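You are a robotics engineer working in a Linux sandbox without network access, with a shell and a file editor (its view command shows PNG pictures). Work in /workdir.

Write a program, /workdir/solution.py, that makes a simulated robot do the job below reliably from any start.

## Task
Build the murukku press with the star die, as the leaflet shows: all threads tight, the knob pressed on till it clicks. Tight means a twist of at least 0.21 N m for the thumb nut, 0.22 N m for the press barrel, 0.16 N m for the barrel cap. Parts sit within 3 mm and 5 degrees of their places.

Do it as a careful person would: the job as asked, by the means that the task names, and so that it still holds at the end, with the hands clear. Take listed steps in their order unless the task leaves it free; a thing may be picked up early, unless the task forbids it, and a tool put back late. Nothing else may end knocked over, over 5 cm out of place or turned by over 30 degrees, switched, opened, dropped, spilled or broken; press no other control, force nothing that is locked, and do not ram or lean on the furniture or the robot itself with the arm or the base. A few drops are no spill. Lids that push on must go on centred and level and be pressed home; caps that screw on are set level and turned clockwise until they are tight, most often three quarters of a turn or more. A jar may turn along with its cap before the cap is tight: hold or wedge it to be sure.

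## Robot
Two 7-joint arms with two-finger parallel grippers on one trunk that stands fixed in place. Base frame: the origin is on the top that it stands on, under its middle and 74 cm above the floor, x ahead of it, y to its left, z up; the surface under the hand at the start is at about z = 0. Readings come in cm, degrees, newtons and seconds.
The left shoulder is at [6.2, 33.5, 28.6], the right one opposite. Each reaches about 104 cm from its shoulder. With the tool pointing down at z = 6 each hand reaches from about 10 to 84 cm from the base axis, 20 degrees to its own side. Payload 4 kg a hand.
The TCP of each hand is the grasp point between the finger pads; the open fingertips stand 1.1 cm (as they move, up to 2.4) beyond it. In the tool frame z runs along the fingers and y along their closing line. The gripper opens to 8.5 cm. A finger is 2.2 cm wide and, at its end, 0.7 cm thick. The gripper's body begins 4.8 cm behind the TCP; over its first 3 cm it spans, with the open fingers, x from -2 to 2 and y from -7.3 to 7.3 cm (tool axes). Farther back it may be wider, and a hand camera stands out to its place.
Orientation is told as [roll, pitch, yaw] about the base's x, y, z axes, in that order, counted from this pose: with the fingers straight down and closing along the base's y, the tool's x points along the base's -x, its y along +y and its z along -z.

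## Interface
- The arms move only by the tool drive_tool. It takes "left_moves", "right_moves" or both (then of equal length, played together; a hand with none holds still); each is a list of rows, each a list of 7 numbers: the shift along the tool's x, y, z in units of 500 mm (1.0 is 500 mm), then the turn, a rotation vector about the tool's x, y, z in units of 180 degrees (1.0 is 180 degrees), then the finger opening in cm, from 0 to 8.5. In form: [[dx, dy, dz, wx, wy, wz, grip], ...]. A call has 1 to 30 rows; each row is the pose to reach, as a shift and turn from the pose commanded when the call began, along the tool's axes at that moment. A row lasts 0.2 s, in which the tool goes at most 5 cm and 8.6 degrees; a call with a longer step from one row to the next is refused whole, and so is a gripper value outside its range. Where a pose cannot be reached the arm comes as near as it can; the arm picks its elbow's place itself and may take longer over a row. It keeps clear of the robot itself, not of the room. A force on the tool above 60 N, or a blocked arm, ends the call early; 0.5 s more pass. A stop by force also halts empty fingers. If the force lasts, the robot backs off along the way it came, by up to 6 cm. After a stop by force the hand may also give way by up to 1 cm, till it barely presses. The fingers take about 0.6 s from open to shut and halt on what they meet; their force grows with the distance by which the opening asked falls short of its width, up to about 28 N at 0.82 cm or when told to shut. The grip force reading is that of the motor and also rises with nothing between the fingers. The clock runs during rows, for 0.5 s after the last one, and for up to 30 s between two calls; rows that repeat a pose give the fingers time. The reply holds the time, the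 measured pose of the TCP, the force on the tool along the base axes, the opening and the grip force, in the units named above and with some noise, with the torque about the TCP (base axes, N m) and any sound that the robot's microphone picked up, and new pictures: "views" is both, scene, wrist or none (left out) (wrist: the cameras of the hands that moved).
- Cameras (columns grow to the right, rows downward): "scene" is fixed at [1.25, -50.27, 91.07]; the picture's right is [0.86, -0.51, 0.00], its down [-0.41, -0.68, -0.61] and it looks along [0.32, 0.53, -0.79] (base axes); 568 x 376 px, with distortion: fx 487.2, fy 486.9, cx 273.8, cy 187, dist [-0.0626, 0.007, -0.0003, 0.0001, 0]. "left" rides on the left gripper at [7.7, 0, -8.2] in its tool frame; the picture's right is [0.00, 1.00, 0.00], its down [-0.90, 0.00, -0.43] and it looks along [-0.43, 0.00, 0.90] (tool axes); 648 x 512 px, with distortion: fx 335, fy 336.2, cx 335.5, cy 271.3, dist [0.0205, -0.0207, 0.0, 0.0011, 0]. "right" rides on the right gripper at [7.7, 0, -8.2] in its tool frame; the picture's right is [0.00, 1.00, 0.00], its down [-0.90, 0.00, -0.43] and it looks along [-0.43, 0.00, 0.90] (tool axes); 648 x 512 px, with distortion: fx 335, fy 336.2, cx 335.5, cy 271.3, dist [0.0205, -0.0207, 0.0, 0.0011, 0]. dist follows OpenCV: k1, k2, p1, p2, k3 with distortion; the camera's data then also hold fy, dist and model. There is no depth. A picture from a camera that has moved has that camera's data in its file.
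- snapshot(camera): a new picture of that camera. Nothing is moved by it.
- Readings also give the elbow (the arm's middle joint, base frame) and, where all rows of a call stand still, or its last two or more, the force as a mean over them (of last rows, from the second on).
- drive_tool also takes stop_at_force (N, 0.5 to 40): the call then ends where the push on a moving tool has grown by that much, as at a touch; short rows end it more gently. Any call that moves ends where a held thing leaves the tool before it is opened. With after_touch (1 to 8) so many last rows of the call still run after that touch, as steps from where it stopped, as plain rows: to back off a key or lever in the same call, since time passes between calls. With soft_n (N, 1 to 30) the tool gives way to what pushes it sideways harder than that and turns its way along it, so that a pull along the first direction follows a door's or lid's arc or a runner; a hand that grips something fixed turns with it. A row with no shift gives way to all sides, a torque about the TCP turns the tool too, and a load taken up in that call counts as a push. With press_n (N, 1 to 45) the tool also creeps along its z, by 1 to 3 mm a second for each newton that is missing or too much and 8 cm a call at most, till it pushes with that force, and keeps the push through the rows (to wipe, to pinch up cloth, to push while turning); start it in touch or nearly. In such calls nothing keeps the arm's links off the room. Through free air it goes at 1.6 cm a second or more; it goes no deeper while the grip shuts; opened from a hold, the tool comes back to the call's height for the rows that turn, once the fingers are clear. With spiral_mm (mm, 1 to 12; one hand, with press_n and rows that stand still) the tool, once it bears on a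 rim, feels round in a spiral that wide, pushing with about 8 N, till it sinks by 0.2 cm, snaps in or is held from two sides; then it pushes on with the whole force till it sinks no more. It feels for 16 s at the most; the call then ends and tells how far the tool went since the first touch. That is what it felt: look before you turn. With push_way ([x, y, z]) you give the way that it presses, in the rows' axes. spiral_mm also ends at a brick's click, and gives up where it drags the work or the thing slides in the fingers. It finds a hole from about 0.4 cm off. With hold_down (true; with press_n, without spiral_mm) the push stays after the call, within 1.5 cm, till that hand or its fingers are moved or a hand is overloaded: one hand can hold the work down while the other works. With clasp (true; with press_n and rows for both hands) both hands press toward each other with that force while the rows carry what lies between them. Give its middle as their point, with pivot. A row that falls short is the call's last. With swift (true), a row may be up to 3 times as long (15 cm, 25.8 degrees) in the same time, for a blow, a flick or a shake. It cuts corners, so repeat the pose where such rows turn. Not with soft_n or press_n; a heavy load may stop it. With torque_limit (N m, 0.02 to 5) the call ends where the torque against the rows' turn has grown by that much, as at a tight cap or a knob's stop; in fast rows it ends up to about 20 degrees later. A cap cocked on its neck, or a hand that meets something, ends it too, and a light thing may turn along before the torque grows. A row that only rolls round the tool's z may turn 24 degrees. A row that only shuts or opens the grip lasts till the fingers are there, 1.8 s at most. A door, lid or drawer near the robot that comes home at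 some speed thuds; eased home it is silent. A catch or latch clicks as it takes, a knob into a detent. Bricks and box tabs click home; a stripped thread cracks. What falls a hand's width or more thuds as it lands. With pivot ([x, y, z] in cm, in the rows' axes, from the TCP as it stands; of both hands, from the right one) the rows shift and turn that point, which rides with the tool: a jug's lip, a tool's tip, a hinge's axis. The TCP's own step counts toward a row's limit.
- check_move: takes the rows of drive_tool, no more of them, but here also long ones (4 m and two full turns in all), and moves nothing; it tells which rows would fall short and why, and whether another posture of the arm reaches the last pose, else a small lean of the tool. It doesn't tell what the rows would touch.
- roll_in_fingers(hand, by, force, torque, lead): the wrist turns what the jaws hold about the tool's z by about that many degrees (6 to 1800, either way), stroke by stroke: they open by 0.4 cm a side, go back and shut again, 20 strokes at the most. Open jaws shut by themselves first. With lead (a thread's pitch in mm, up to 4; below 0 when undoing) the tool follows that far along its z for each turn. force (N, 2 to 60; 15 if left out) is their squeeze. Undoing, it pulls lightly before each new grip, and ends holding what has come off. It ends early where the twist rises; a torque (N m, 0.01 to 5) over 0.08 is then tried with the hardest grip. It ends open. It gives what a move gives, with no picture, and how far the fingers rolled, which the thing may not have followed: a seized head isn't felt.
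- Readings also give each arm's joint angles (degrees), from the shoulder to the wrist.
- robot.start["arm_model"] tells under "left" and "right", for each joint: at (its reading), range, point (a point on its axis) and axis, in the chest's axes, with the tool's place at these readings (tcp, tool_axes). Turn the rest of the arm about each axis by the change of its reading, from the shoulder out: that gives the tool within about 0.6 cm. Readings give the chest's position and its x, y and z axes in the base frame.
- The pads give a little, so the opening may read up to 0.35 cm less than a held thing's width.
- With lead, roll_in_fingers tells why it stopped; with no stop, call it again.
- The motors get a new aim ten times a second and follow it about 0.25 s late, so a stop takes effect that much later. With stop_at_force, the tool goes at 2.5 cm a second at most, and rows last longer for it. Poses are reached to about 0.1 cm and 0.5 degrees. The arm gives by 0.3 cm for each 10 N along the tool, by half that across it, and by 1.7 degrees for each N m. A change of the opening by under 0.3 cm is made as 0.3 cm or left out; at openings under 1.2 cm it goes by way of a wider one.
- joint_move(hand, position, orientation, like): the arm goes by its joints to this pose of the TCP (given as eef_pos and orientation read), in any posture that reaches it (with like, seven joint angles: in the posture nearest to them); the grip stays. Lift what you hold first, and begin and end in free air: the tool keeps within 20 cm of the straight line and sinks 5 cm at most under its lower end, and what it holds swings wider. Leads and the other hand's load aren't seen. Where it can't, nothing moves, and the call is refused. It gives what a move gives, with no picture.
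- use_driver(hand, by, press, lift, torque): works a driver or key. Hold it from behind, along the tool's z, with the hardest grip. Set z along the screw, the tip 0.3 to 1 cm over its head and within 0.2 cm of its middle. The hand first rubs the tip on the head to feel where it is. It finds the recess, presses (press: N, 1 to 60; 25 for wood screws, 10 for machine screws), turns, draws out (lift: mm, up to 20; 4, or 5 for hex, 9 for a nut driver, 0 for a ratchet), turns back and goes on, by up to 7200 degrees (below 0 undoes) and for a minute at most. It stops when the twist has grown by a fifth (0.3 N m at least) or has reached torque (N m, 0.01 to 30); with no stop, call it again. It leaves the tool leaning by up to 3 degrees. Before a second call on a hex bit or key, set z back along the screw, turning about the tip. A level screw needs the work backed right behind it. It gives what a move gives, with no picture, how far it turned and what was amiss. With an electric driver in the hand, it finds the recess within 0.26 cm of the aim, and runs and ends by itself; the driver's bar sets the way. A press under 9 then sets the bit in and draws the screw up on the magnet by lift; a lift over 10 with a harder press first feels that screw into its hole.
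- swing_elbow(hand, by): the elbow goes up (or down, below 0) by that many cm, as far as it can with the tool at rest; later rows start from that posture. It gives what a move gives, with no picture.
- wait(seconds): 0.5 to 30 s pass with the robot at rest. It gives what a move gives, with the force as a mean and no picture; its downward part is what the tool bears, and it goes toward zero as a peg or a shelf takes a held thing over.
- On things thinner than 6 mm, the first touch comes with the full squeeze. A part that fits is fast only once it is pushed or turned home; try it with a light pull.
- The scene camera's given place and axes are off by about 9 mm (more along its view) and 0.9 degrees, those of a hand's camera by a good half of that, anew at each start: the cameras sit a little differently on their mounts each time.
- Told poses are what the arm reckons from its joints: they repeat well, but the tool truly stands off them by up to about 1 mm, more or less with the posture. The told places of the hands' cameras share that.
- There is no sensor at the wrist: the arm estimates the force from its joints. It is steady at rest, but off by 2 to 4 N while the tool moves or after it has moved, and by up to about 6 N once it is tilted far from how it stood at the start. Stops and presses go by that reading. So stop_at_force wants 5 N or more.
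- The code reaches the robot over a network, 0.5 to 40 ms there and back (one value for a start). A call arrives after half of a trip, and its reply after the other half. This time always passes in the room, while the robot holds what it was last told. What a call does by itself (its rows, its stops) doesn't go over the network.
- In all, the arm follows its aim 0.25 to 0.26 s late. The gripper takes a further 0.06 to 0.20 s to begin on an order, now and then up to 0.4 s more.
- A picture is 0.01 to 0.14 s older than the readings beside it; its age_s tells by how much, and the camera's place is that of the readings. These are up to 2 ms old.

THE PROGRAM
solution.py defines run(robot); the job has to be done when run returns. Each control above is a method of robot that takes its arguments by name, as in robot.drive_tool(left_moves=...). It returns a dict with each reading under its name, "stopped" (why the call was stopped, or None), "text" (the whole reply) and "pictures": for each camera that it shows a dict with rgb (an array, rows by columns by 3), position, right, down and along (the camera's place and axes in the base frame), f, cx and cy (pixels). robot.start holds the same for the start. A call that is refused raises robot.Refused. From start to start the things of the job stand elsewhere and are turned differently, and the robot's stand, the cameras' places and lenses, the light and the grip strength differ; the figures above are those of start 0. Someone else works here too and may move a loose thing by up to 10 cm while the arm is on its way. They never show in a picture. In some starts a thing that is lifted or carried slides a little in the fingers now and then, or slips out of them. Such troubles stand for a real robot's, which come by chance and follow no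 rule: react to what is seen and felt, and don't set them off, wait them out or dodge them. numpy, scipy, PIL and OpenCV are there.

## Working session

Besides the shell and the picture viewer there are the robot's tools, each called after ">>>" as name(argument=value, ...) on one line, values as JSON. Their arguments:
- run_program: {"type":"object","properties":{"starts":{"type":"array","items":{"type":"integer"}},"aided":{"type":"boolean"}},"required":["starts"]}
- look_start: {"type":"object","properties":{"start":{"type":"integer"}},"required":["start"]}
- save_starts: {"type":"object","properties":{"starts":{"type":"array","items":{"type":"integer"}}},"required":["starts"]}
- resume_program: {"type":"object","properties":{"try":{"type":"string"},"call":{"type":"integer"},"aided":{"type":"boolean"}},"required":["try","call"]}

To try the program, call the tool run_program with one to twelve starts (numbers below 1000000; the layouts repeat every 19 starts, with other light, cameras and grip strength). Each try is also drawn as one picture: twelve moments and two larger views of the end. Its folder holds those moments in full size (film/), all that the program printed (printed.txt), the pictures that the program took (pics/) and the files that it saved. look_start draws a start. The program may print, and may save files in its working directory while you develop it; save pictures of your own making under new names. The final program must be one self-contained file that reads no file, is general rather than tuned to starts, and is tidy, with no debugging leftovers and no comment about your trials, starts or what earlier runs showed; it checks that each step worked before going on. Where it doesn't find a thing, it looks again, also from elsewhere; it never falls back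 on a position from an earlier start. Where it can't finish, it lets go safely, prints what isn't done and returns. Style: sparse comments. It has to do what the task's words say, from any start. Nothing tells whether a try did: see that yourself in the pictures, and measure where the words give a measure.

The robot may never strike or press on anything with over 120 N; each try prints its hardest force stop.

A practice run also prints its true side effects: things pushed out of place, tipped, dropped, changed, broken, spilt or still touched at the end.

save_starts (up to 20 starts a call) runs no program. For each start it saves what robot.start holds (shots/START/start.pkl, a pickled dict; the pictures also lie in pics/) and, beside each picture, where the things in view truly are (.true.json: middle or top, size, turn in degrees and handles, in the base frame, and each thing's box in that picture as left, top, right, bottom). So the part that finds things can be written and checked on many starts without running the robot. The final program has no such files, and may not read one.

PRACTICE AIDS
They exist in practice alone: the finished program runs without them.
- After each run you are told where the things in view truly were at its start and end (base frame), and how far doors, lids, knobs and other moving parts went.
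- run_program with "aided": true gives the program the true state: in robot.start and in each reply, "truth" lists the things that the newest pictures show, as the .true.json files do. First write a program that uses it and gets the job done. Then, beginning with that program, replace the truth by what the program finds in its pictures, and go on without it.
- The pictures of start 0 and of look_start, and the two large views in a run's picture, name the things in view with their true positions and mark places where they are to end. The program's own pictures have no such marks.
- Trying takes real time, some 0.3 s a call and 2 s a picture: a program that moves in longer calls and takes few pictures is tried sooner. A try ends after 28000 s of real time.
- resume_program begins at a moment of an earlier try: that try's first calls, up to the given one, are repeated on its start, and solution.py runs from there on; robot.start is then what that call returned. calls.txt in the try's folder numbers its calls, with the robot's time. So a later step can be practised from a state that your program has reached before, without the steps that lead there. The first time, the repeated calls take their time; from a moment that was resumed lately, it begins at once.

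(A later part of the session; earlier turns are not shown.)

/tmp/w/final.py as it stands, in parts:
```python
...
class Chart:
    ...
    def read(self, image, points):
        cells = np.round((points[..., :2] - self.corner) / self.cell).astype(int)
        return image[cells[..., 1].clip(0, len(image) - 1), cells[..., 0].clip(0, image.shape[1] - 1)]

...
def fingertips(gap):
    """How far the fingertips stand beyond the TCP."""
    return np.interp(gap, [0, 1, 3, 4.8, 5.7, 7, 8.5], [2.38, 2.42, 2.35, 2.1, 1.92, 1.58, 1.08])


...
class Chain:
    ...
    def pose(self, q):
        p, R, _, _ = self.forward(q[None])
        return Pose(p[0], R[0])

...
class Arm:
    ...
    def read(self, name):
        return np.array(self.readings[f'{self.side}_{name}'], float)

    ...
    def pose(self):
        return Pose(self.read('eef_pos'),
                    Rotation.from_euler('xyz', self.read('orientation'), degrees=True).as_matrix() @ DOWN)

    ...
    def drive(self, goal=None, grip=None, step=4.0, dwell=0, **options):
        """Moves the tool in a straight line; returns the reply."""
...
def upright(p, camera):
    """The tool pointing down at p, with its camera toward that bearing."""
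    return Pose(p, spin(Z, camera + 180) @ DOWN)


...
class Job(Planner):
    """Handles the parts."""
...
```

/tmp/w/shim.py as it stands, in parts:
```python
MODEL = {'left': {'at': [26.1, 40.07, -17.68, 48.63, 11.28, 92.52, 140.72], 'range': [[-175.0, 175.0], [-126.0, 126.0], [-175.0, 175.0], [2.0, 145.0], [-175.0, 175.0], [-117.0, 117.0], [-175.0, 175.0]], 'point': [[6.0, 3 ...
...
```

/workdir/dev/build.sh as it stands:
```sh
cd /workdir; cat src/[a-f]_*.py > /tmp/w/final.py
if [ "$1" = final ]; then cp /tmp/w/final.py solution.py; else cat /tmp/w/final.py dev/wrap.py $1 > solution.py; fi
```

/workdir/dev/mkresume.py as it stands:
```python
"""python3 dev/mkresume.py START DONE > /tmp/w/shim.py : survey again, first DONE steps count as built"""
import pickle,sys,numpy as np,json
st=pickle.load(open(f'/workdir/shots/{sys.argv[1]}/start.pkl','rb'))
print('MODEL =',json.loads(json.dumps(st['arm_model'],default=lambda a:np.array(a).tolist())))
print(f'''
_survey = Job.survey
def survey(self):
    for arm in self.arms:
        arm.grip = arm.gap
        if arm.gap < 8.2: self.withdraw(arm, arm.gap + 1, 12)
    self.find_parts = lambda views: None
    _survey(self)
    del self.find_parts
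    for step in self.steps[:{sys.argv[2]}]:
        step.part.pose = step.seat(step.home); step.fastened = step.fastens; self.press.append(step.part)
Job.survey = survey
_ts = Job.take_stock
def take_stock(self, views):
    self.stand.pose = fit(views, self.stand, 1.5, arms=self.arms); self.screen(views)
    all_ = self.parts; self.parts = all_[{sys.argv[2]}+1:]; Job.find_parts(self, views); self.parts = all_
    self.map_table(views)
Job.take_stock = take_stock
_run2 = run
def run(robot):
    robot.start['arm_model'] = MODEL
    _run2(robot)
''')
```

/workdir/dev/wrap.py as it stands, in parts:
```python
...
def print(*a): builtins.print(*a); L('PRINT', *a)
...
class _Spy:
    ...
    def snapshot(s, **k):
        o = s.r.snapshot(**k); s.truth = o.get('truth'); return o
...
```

```bash
cd /workdir; f() { sed -E 's/\[[ 0-9-]{20,}\]//; s/r[0-9]+ //' | cut -c1-175; }; awk '/===== star die/{f=1} f' runs/033_start95/log.txt | awk '!/joint/ || /stopped/' | awk '!(/peer/ && p) {print} {p=/peer/}' | f | head -150
```

```text
===== star die
look 30 fetch [([53.9, 9.8, 2.9], 0)]
still_there True [53.9   9.84  2.86] 0 0.8
  t719.6 l drive  [53.88  9.86 10.69] [  0.   -0.1 120.5] F [ 0.8  1.2 -0.1] g 6.77   
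  t722.8 l drive {'stop_at_force': 10} [53.83  9.87  4.7 ] [  0.   -0.2 120.5] F [ 1.5  1.8 -1.7] g 6.77   
look 31 pick [([53.9, 9.8, 2.9], 0)]
still_there True [53.8   9.9   2.86] 0 0.6
  t725.7 l drive  [53.85  9.86  4.75] [  0.   -0.1 120.5] F [ 1.5  1.5 -1.9] g 4.72   
  t726.8 l drive  [53.83  9.87  8.29] [  0.   -0.2 120.5] F [ 1.5  2.4 -3.2] g 4.72   
  t731.1 l joint  [39.49 -9.99 12.98] [ -0.1   0.  120. ] F [ 1.   1.8 -1. ] g 0.0  stopped (left hand): the held thing left the tool; the commanded pose is now the measured o
PRINT star die: stopped (left hand): the held thing left the tool; the commanded pose is now the measured one
  t734.5 l drive  [39.54 -9.99 12.99] [ -0.1   0.  120. ] F [ 1.   1.9 -1. ] g 5.69   
  t736.2 l drive  [ 39.58 -10.    21.  ] [ -0.1   0.1 120. ] F [ 1.7  1.1 -2.2] g 5.72   
  t737.3 l drive  [ 39.58 -10.    20.98] [ -0.1   0.1 120. ] F [ 1.7  1.2 -2. ] g 8.51   
===== star die
look 32 peer [([39.3, -10.1, 8.0], 25)]
seek True [ 39.38 -10.09   7.8 ] 21 0.74
look 35 reach_seat [([39.3, -10.1, 8.0], 25)]
  t780.6 l drive  [38.93 -9.99 12.91] [  0.3  -0.1 -90.2] F [ 1.1  0.8 -2.3] g 8.51   
  t781.3 l drive  [39.   -9.9  12.23] [  0.2   0.  -90.1] F [ 0.5  0.7 -0.4] g 8.51   
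  t782.7 l drive  [39.01 -9.91 12.26] [  0.2   0.  -90.1] F [ 0.4  0.8 -0.4] g 0.0   
  t786.1 l drive {'stop_at_force': 6} [39.03 -9.92 10.84] [  0.2  -0.2 -90.1] F [ 1.5  0.2 -1.6] g 0.0  stopped in row 14 (left hand): the force on the tool changed by as much
  t788.4 l drive {'press_n': 8} [39.04 -9.92 10.81] [  0.3  -0.3 -90.2] F [0.3 3.5 7.8] g 0.0   
  t789.5 l drive  [39.02 -9.88 11.77] [  0.2  -0.2 -90.1] F [ 2.5  0.6 -2.1] g 0.0   
  t790.9 l drive  [39.04 -9.91 11.74] [ -0.1   0.  -90.1] F [ 1.8  1.5 -1.6] g 5.96   
  t791.8 l drive  [39.03 -9.9  14.37] [ -0.1   0.  -90.1] F [ 2.8  0.2 -4.4] g 5.96   
  t793.0 l drive  [39.03 -9.89 14.36] [ -0.1   0.  -90.1] F [ 2.9  0.  -4.4] g 8.51   
look 36 confirm [([39.3, -10.1, 8.0], 25)]
confirm star die [38.95 -9.87  7.05] 0.3 0.19
PRINT star die: it is not home
===== star die
look 37 peer [([39.3, -10.1, 8.0], 25)]
seek True [ 39.18 -10.01   8.81] 8 0.71
look 40 reach_seat [([39.3, -10.1, 8.0], 25)]
  t837.2 l drive  [38.88 -9.97 12.92] [ 0.1  0.  29.8] F [ 1.8  1.  -0.7] g 8.51   
  t838.0 l drive  [38.96 -9.89 12.31] [ 0.2  0.  29.8] F [ 2.4 -0.1 -0.8] g 8.51   
  t839.5 l drive  [38.89 -9.82 12.33] [ 0.1  0.  29.8] F [ 2.2  0.1 -1.3] g 0.0   
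  t842.7 l drive {'stop_at_force': 6} [38.93 -9.86 10.87] [ 0.1  0.  29.8] F [ 0.5  0.  -0.4] g 0.0  stopped in row 13 (left hand): the force on the tool changed by as much as
  t845.0 l drive {'press_n': 8} [38.98 -9.89 10.9 ] [-0.1 -0.3 29.8] F [-0.7  3.5  9.2] g 0.0   
  t846.2 l drive  [38.94 -9.83 11.73] [ 0.1  0.  29.8] F [ 1.8  0.6 -3.2] g 0.0   
  t847.3 l drive  [38.93 -9.84 11.74] [ 0.1  0.  29.8] F [ 1.7  0.6 -3.3] g 5.96   
  t848.2 l drive  [38.94 -9.8  14.45] [ 0.1  0.  29.8] F [ 2.   1.3 -2.1] g 5.96   
  t849.4 l drive  [38.94 -9.8  14.44] [ 0.1  0.  29.8] F [ 2.   1.2 -2.1] g 8.51   
look 41 confirm [([39.3, -10.2, 8.0], 26)]
confirm star die [38.95 -9.95  7.19] 1.0 0.31
PRINT star die: it is not home
===== star die
look 42 peer [([39.3, -10.2, 8.0], 26)]
seek True [ 39.21 -10.04   8.79] 8 0.71
look 45 reach_seat [([39.3, -10.2, 8.0], 26)]
  t899.9 l drive  [38.97 -9.94 12.89] [  -0.1    0.2 -120.2] F [ 1.5  0.9 -2. ] g 8.51   
  t900.6 l drive  [39.02 -9.96 12.31] [  -0.2    0.2 -120.2] F [ 1.8  0.1 -2.2] g 8.51   
  t902.2 l drive  [39.02 -9.95 12.32] [  -0.1    0.2 -120.2] F [ 2.  -0.2 -2.3] g 0.0   
  t905.4 l drive {'stop_at_force': 6} [39.02 -9.99 10.75] [  -0.1    0.2 -120.2] F [ 1.   1.4 -1.1] g 0.0  stopped in row 13 (left hand): the force on the tool changed by as m
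  t907.7 l drive {'press_n': 8} [39.03 -9.97 10.73] [   0.     0.3 -120.1] F [-0.9  3.5  8.2] g 0.0   
  t909.0 l drive  [38.99 -9.91 11.79] [  -0.1    0.2 -120.2] F [ 1.5  0.4 -3. ] g 0.0   
  t910.2 l drive  [38.99 -9.91 11.77] [  -0.1    0.2 -120.2] F [ 1.6  0.4 -2.9] g 5.89   
  t911.1 l drive  [39.01 -9.95 14.38] [  -0.1    0.2 -120.2] F [ 1.6  0.  -2.6] g 5.89   
  t912.1 l drive  [39.02 -9.95 14.37] [  -0.1    0.2 -120.2] F [ 1.4  0.1 -2.1] g 8.48   
look 46 confirm [([39.3, -10.2, 8.0], 26)]
confirm star die [38.97 -9.88  6.98] 0.4 0.3
PRINT star die: it is not home
===== star die
look 47 peer [([39.3, -10.2, 8.0], 26)]
seek True [ 39.26 -10.27  10.12] 11 0.66
look 50 fetch [([39.3, -10.2, 8.0], 26)]
still_there True [ 38.68 -10.56  10.12] 11 0.68
  t959.4 l drive  [ 39.45 -11.8   17.8 ] [10.5 -2.6 43.5] F [ 2.4  0.7 -1.3] g 6.68   
  t962.4 l drive {'stop_at_force': 10} [ 38.86 -10.83  11.92] [10.5 -2.6 43.5] F [ 1.6  1.3 -1.1] g 6.68   
look 51 pick [([39.3, -10.2, 8.0], 26)]
still_there True [ 38.37 -10.61  10.12] 11 0.43
  t965.2 l drive  [ 38.87 -10.86  11.95] [10.5 -2.6 43.5] F [ 1.6  1.3 -1.2] g 0.0   
PRINT star die: the fingers missed it
  t966.2 l drive  [ 38.87 -10.86  11.95] [10.5 -2.6 43.5] F [ 1.5  1.4 -1.1] g 1.01   
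  t967.9 l drive  [ 39.56 -12.16  19.77] [10.5 -2.5 43.5] F [ 1.8  2.2 -3.9] g 1.01   
  t969.5 l drive  [ 39.56 -12.15  19.74] [10.5 -2.6 43.5] F [ 1.8  2.1 -3.7] g 8.48   
===== star die
look 52 peer [([39.3, -10.2, 8.0], 26)]
seek True [39.1  -9.89  9.19] 1 0.67
look 55 fetch [([39.3, -10.2, 8.0], 26)]
still_there True [39.27 -9.59  9.19] 1 0.55
  t1015.3 l drive  [39.43 -9.59 16.99] [  -1.3    0.  -105.2] F [ 2.3 -0.6 -0.7] g 6.8   
  t1018.5 l drive {'stop_at_force': 10} [39.31 -9.55 11.03] [  -1.3    0.  -105.2] F [ 2.7 -0.4 -0.2] g 6.8   
look 56 pick [([39.3, -10.2, 8.0], 26)]
still_there True [39.25 -9.58  9.19] 1 0.44
  t1021.3 l drive  [39.31 -9.52 11.01] [  -1.1   -0.1 -105. ] F [ 2.7  0.4 -2.6] g 0.0   
PRINT star die: the fingers missed it
  t1022.4 l drive  [39.29 -9.6  11.08] [  -1.     0.1 -105. ] F [ 0.7 -0.3 -1.4] g 0.95   
  t1024.1 l drive  [39.47 -9.7  19.04] [  -0.9    0.2 -105. ] F [ 1.5  1.1 -3.3] g 1.01   
  t1025.5 l drive  [39.43 -9.67 19.05] [  -0.9    0.2 -105. ] F [ 2.   1.7 -2. ] g 8.51   
===== star die
look 57 peer [([39.3, -10.2, 8.0], 26)]
seek True [39.18 -9.94  9.36] 15 0.66
look 60 fetch [([39.3, -10.2, 8.0], 26)]
still_there True [ 39.52 -10.04   9.36] 15 0.52
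  t1077.6 r drive  [ 41.49 -10.08  16.95] [ -0.1 -14.7 179.8] F [ 2.9 -0.8 -0.4] g 5.72   
  t1080.8 r drive {'stop_at_force': 10} [ 39.95 -10.01  11.09] [ -0.1 -14.7 179.8] F [1.2 1.4 0.3] g 5.72   
look 61 pick [([39.3, -10.2, 8.0], 26)]
still_there False None None None
  t1083.9 r drive  [ 42.06 -10.1   18.93] [ -0.2 -14.6 179.8] F [ 1.1  2.5 -1.7] g 5.72   
  t1084.8 r drive  [ 42.06 -10.11  18.93] [ -0.2 -14.6 179.8] F [ 0.9  2.3 -1.6] g 8.51   
look 62 peer [([39.3, -10.2, 8.0], 26)]
seek True [ 39.09 -10.07   9.16] 12 0.71
look 65 fetch [([39.3, -10.2, 8.0], 26)]
still_there True [ 39.32 -10.29   9.16] 12 0.64
  t1133.9 r drive  [ 40.42 -11.45  16.9 ] [  0.  -11.4 133.4] F [ 0.8 -1.1 -0.3] g 5.72   
  t1137.0 r drive {'stop_at_force': 10} [ 39.57 -10.54  10.93] [  0.1 -11.4 133.4] F [0.9 0.4 0.2] g 5.72   
look 66 pick [([39.3, -10.2, 8.0], 26)]
still_there False None None None
  t1140.4 r drive  [ 40.68 -11.74  18.81] [  0.  -11.4 133.4] F [ 1.4 -0.3 -1.2] g 5.72   
  t1141.5 r drive  [ 40.68 -11.73  18.79] [  0.  -11.4 133.4] F [ 0.7  0.  -1.3] g 8.51   
look 67 peer [([39.3, -10.2, 8.0], 26)]
seek True [ 39.33 -10.12   7.55] 19 0.75
PRINT star die: no hand can get at it
===== star die
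look 70 peer [([39.3, -10.2, 8.0], 26)]
seek True [ 39.37 -10.14   8.14] 23 0.75
look 73 reach_seat [([39.3, -10.2, 8.0], 26)]
  t1224.1 r drive  [38.95 -9.93 12.95] [ 0.   0.  89.9] F [0.4 1.  1.3] g 8.51   
  t1224.8 r drive  [ 38.93 -10.    12.3 ] [ 0.   0.  89.9] F [ 2.2 -0.5  0.6] g 8.51   
  t1226.3 r drive  [38.93 -9.98 12.29] [ 0.   0.  89.9] F [ 2.2 -0.4  0.5] g 0.0   
  t1229.4 r drive {'stop_at_force': 6} [38.93 -9.87 10.9 ] [ 0.   0.  89.9] F [0.2 0.1 1.8] g 0.0  stopped in row 12 (right hand): the force on the tool changed by as much as 
  t1231.7 r drive {'press_n': 8} [38.91 -9.9  10.87] [-0.2  0.  89.9] F [-0.6  0.8  7.4] g 0.0   
  t1232.8 r drive  [38.88 -9.99 11.81] [ 0.   0.  89.9] F [ 0.9 -0.6 -1.8] g 0.0   
  t1234.0 r drive  [38.93 -9.95 11.88] [ 0.   0.  89.9] F [ 1.4 -0.7 -1.1] g 5.96   
  t1234.9 r drive  [38.9  -9.97 13.98] [-0.1  0.  89.9] F [ 2.   0.9 -3.1] g 5.96   
  t1236.0 r drive  [38.91 -9.97 13.98] [-0.1 -0.1 89.9] F [ 1.9  0.6 -2.9] g 8.51   
look 74 confirm [([39.3, -10.2, 8.0], 26)]
confirm star die [38.84 -9.96  6.98] 1.8 0.37
PRINT star die: it is not home
===== star die
look 75 peer [([39.3, -10.2, 8.0], 26)]
seek True [ 39.3  -10.12   7.6 ] 21 0.76
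look 78 reach_seat [([39.3, -10.2, 8.0], 26)]
  t1287.3 r drive  [38.9  -9.94 12.91] [ 0.2  0.  90.2] F [ 0.1  0.9 -0.4] g 8.51   
  t1288.0 r drive  [ 38.87 -10.01  12.27] [ 0.3  0.1 90.2] F [ 0.6  0.1 -0.2] g 8.51   
  t1289.5 r drive  [ 38.87 -10.01  12.29] [ 0.2  0.1 89.8] F [ 0.4 -1.2  0.1] g 0.0   
  t1292.7 r drive {'stop_at_force': 6} [38.95 -9.92 10.9 ] [ 0.3  0.1 89.9] F [-0.3 -0.8  0.1] g 0.0  stopped in row 13 (right hand): the force on the tool changed by as much 
  t1295.1 r drive {'press_n': 8} [38.95 -9.95 10.85] [-0.1  0.  89.9] F [-1.8  0.6  8.4] g 0.0   
  t1296.2 r drive  [ 38.87 -10.02  12.  ] [ 0.1  0.  89.9] F [ 0.6 -1.7 -2.1] g 0.0   
  t1297.5 r drive  [ 38.87 -10.02  11.97] [ 0.1  0.  89.9] F [ 0.5 -1.7 -2. ] g 5.92   
  t1298.5 r drive  [ 38.88 -10.05  14.1 ] [ 0.   0.  89.9] F [ 0.4  2.1 -0.2] g 5.92   
  t1299.4 r drive  [ 38.88 -10.05  14.08] [ 0.1  0.  89.9] F [-0.1  1.5 -0.6] g 8.51   
look 79 confirm [([39.3, -10.2, 8.0], 26)]
confirm star die [ 38.87 -10.04   6.93] 0.9 0.37
PRINT star die: it is not home
PRINT Stopped: the star die could not be handled. Not fitted: star die, barrel, plunger, cap, knob.
```

```bash
cd /workdir; grep -E " 73[0-9]\." runs/033_start95/calls.txt; cat > /tmp/w/exp.py <<'E'
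def run(robot):
    robot.start['arm_model'] = MODEL
    job = Job(robot); arm = job.arms[0]; c = np.array([38.97, -9.97, 0])
    def state(tag):
        o = robot.snapshot(camera='left')
        print(tag, [(t['centre'], t['tilt']) for t in o['truth'] if 'star' in t['name']], 'tcp', arm.pose.p, 'gap', arm.gap, 'F', arm.read('force'))
    state('start')
    for closing in CLOSINGS:
        tool = upright(c + Z * (8.36 + fingertips(4.3)), closing + 90)
        arm.drive(tool + Z * 2, 8.5); arm.drive(grip=6.6); arm.drive(tool, step=0.3, stop_at_force=8); state(f'down {closing}')
        arm.drive(grip=3.4); state('shut')
        if arm.gap > 3.6:
            arm.drive(arm.aim + Z * 0.5, step=0.2); state('raised')
        arm.drive(grip=6.6); state('open')
        arm.drive(tool + Z * 2); state('up')
E
python3 dev/mkresume.py 0 3 | head -1 > /tmp/w/model.py; (cat /tmp/w/model.py; echo "CLOSINGS=(-27+90+180, -27+180, 200)"; cat /tmp/w/exp.py) > /tmp/w/shim3.py; bash dev/build.sh /tmp/w/shim3.py
```

```text
175 731.1 s joint_move
176 733.1 s wait
177 734.5 s drive_tool
178 736.2 s drive_tool
179 737.3 s drive_tool
180 739.1 s joint_move
```

```bash
cd /workdir; cat /tmp/w/exp.py; wc -l src/*
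```

```text
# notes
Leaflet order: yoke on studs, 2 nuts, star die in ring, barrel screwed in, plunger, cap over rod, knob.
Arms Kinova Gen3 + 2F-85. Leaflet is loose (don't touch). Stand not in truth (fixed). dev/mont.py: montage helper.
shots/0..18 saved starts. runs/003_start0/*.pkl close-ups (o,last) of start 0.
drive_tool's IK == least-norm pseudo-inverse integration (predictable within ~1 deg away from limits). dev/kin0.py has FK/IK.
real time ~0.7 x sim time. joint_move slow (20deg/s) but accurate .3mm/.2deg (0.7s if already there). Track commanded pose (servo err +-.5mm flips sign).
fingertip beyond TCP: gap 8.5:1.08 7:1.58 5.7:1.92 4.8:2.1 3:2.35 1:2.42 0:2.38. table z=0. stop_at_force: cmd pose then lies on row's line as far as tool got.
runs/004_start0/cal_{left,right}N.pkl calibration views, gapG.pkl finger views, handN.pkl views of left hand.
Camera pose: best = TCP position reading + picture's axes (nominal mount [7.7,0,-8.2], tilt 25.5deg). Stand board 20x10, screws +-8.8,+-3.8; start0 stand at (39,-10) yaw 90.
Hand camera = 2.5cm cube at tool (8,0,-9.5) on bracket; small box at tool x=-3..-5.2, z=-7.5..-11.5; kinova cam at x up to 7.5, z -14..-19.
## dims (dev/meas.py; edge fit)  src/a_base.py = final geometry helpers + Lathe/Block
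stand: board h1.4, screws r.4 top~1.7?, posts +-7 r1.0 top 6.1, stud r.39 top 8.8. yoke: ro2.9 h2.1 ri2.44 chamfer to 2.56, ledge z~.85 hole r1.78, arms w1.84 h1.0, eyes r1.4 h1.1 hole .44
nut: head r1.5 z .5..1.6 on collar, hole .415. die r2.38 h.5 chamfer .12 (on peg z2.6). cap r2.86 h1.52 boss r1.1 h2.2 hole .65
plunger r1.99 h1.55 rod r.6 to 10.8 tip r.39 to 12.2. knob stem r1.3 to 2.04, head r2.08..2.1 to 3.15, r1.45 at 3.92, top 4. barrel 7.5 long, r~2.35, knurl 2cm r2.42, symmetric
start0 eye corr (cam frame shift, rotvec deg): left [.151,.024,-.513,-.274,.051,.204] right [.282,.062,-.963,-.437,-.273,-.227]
## mechanics (dev/script0.py = scripted test helper; run 005)
post top 6.2; yoke on posts: bottom 6.2. nut slides down to bottom z=8.05, then lead 1.25mm to 7.3 (6 turns). roll_in_fingers: 180deg strokes, 14deg/s net, orientation drifts 1deg/2turns.
spiral reply: stopped='...it sank and bears again, or is held from two sides; the commanded pose is now the measured one'
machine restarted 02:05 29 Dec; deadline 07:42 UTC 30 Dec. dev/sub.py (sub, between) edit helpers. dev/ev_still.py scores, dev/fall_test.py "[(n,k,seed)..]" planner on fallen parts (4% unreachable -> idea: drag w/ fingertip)
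done: glide, depth mask, rounded rims, push() for knob, undo jammed thread, still_there bar .4
run 015 (aided full, 38 39 40 41 45 46 47 48 53 54 55 56): 7 built; 38,39,40,55 cap never reports torque; 56 barrel dropped->floor, nut no torque

## ctx6
barrel looks symmetric (no cue, none on leaflet), yoke takes either end, but cap only bites on the true top -> plan: when cap meets no thread, undo cap/plunger/barrel, flip by hand-over, redo
done in src (ctx6): NoThread/go_back_to/turn_over/set_aside/unscrew, low_ways, inland map, felt confirm, flipped rival in still_there. dev/slips.py runs..; dev/barrel_look.py (looks, truth_of). plan_test now always does the flip (6 min)
run 016: aided 38..44,55,56 with the flip logic
run 016: 7/8 built, all 8 needed the flip; 55: barrel 'does not come tight' after flip
ctx7: check_hold widened; run 017 aided 41,45..55
run 017 (aided 41,45..55): 11/12; 53 cap moved to (-0.5,-23) next to right column: no hand can get at it
dev/move_test.py '[(n,k,seed)..]' [full]: seed<100 moved, >=100 fallen; 1% of moved parts unreachable. dev/room.py room_of(run,s,n) rebuilds the surveyed room
tight planning mode (Room.tight), fits_in for spots
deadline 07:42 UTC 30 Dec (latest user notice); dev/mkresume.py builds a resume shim
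resume 020 (016_55 stuck barrel): take_off+lower fallback works
run 021 (aided 53,57..67): 11/12; 57: die 'fingers missed it', then stood at z3.6 on peg, not graspable
die: deeper grip + on-edge rests; rule_out; chroma 1.7; last-stage bar .42. dev/ev_seek.py ev_survey2.py ev_chroma.py ev_hold.py take run ids
resume 023 (021_57 on-edge die): recovered, built
run 024: aided 68..79 (deeper die grip)
run 024: 12/12 built, no side effects (69: yoke 5 setbacks of 6 allowed; 76: barrel 'meets no thread')
src: lift() levels askew part, spiral only at expected height, 2nd loose fit in seek, 9 attempts; test = resume 024_69 call 75
resume 027: levelling frees the jammed yoke. grip clip fix
barrel inner chamfer + between_pads visibility (in-hand sd .09->.04). dev/ev_all.py replays holds/still_there (SRC=dir for old src; /tmp/w/src_024)
ctx9: seek/survey replays fine; next run: aided 80..91
run 028 (aided 80..91): 11/12; 86: die slipped, lies on the stand's foot under the yoke -> no hand can get at it
src: corner pinch (by_corners), way_out, FOOT_TOP 1.6; dev/base_test.py; test = resume 028_start86
src: Covered -> strip(stand), bring_out, rebuild
resume 031: strip-down recovery worked (die seated)
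run 032 (shim2: forced corner pinch; nut+cap ok; die slipped 2x; 88 'no free way')
run 033: aided 92..103
run 033: 11/12; 95: die askew on the yoke's ring, 'not home' repeatedly
def run(robot):
    robot.start['arm_model'] = MODEL
    job = Job(robot); arm = job.arms[0]; c = np.array([38.97, -9.97, 0])
    def state(tag):
        o = robot.snapshot(camera='left')
        print(tag, [(t['centre'], t['tilt']) for t in o['truth'] if 'star' in t['name']], 'tcp', arm.pose.p, 'gap', arm.gap, 'F', arm.read('force'))
    state('start')
    for closing in CLOSINGS:
        tool = upright(c + Z * (8.36 + fingertips(4.3)), closing + 90)
        arm.drive(tool + Z * 2, 8.5); arm.drive(grip=6.6); arm.drive(tool, step=0.3, stop_at_force=8); state(f'down {closing}')
        arm.drive(grip=3.4); state('shut')
        if arm.gap > 3.6:
            arm.drive(arm.aim + Z * 0.5, step=0.2); state('raised')
        arm.drive(grip=6.6); state('open')
        arm.drive(tool + Z * 2); state('up')
  197 src/a_base.py
  166 src/b_parts.py
  253 src/c_vision.py
  198 src/d_arm.py
  145 src/e_room.py
  786 src/f_job.py
 1745 total
```

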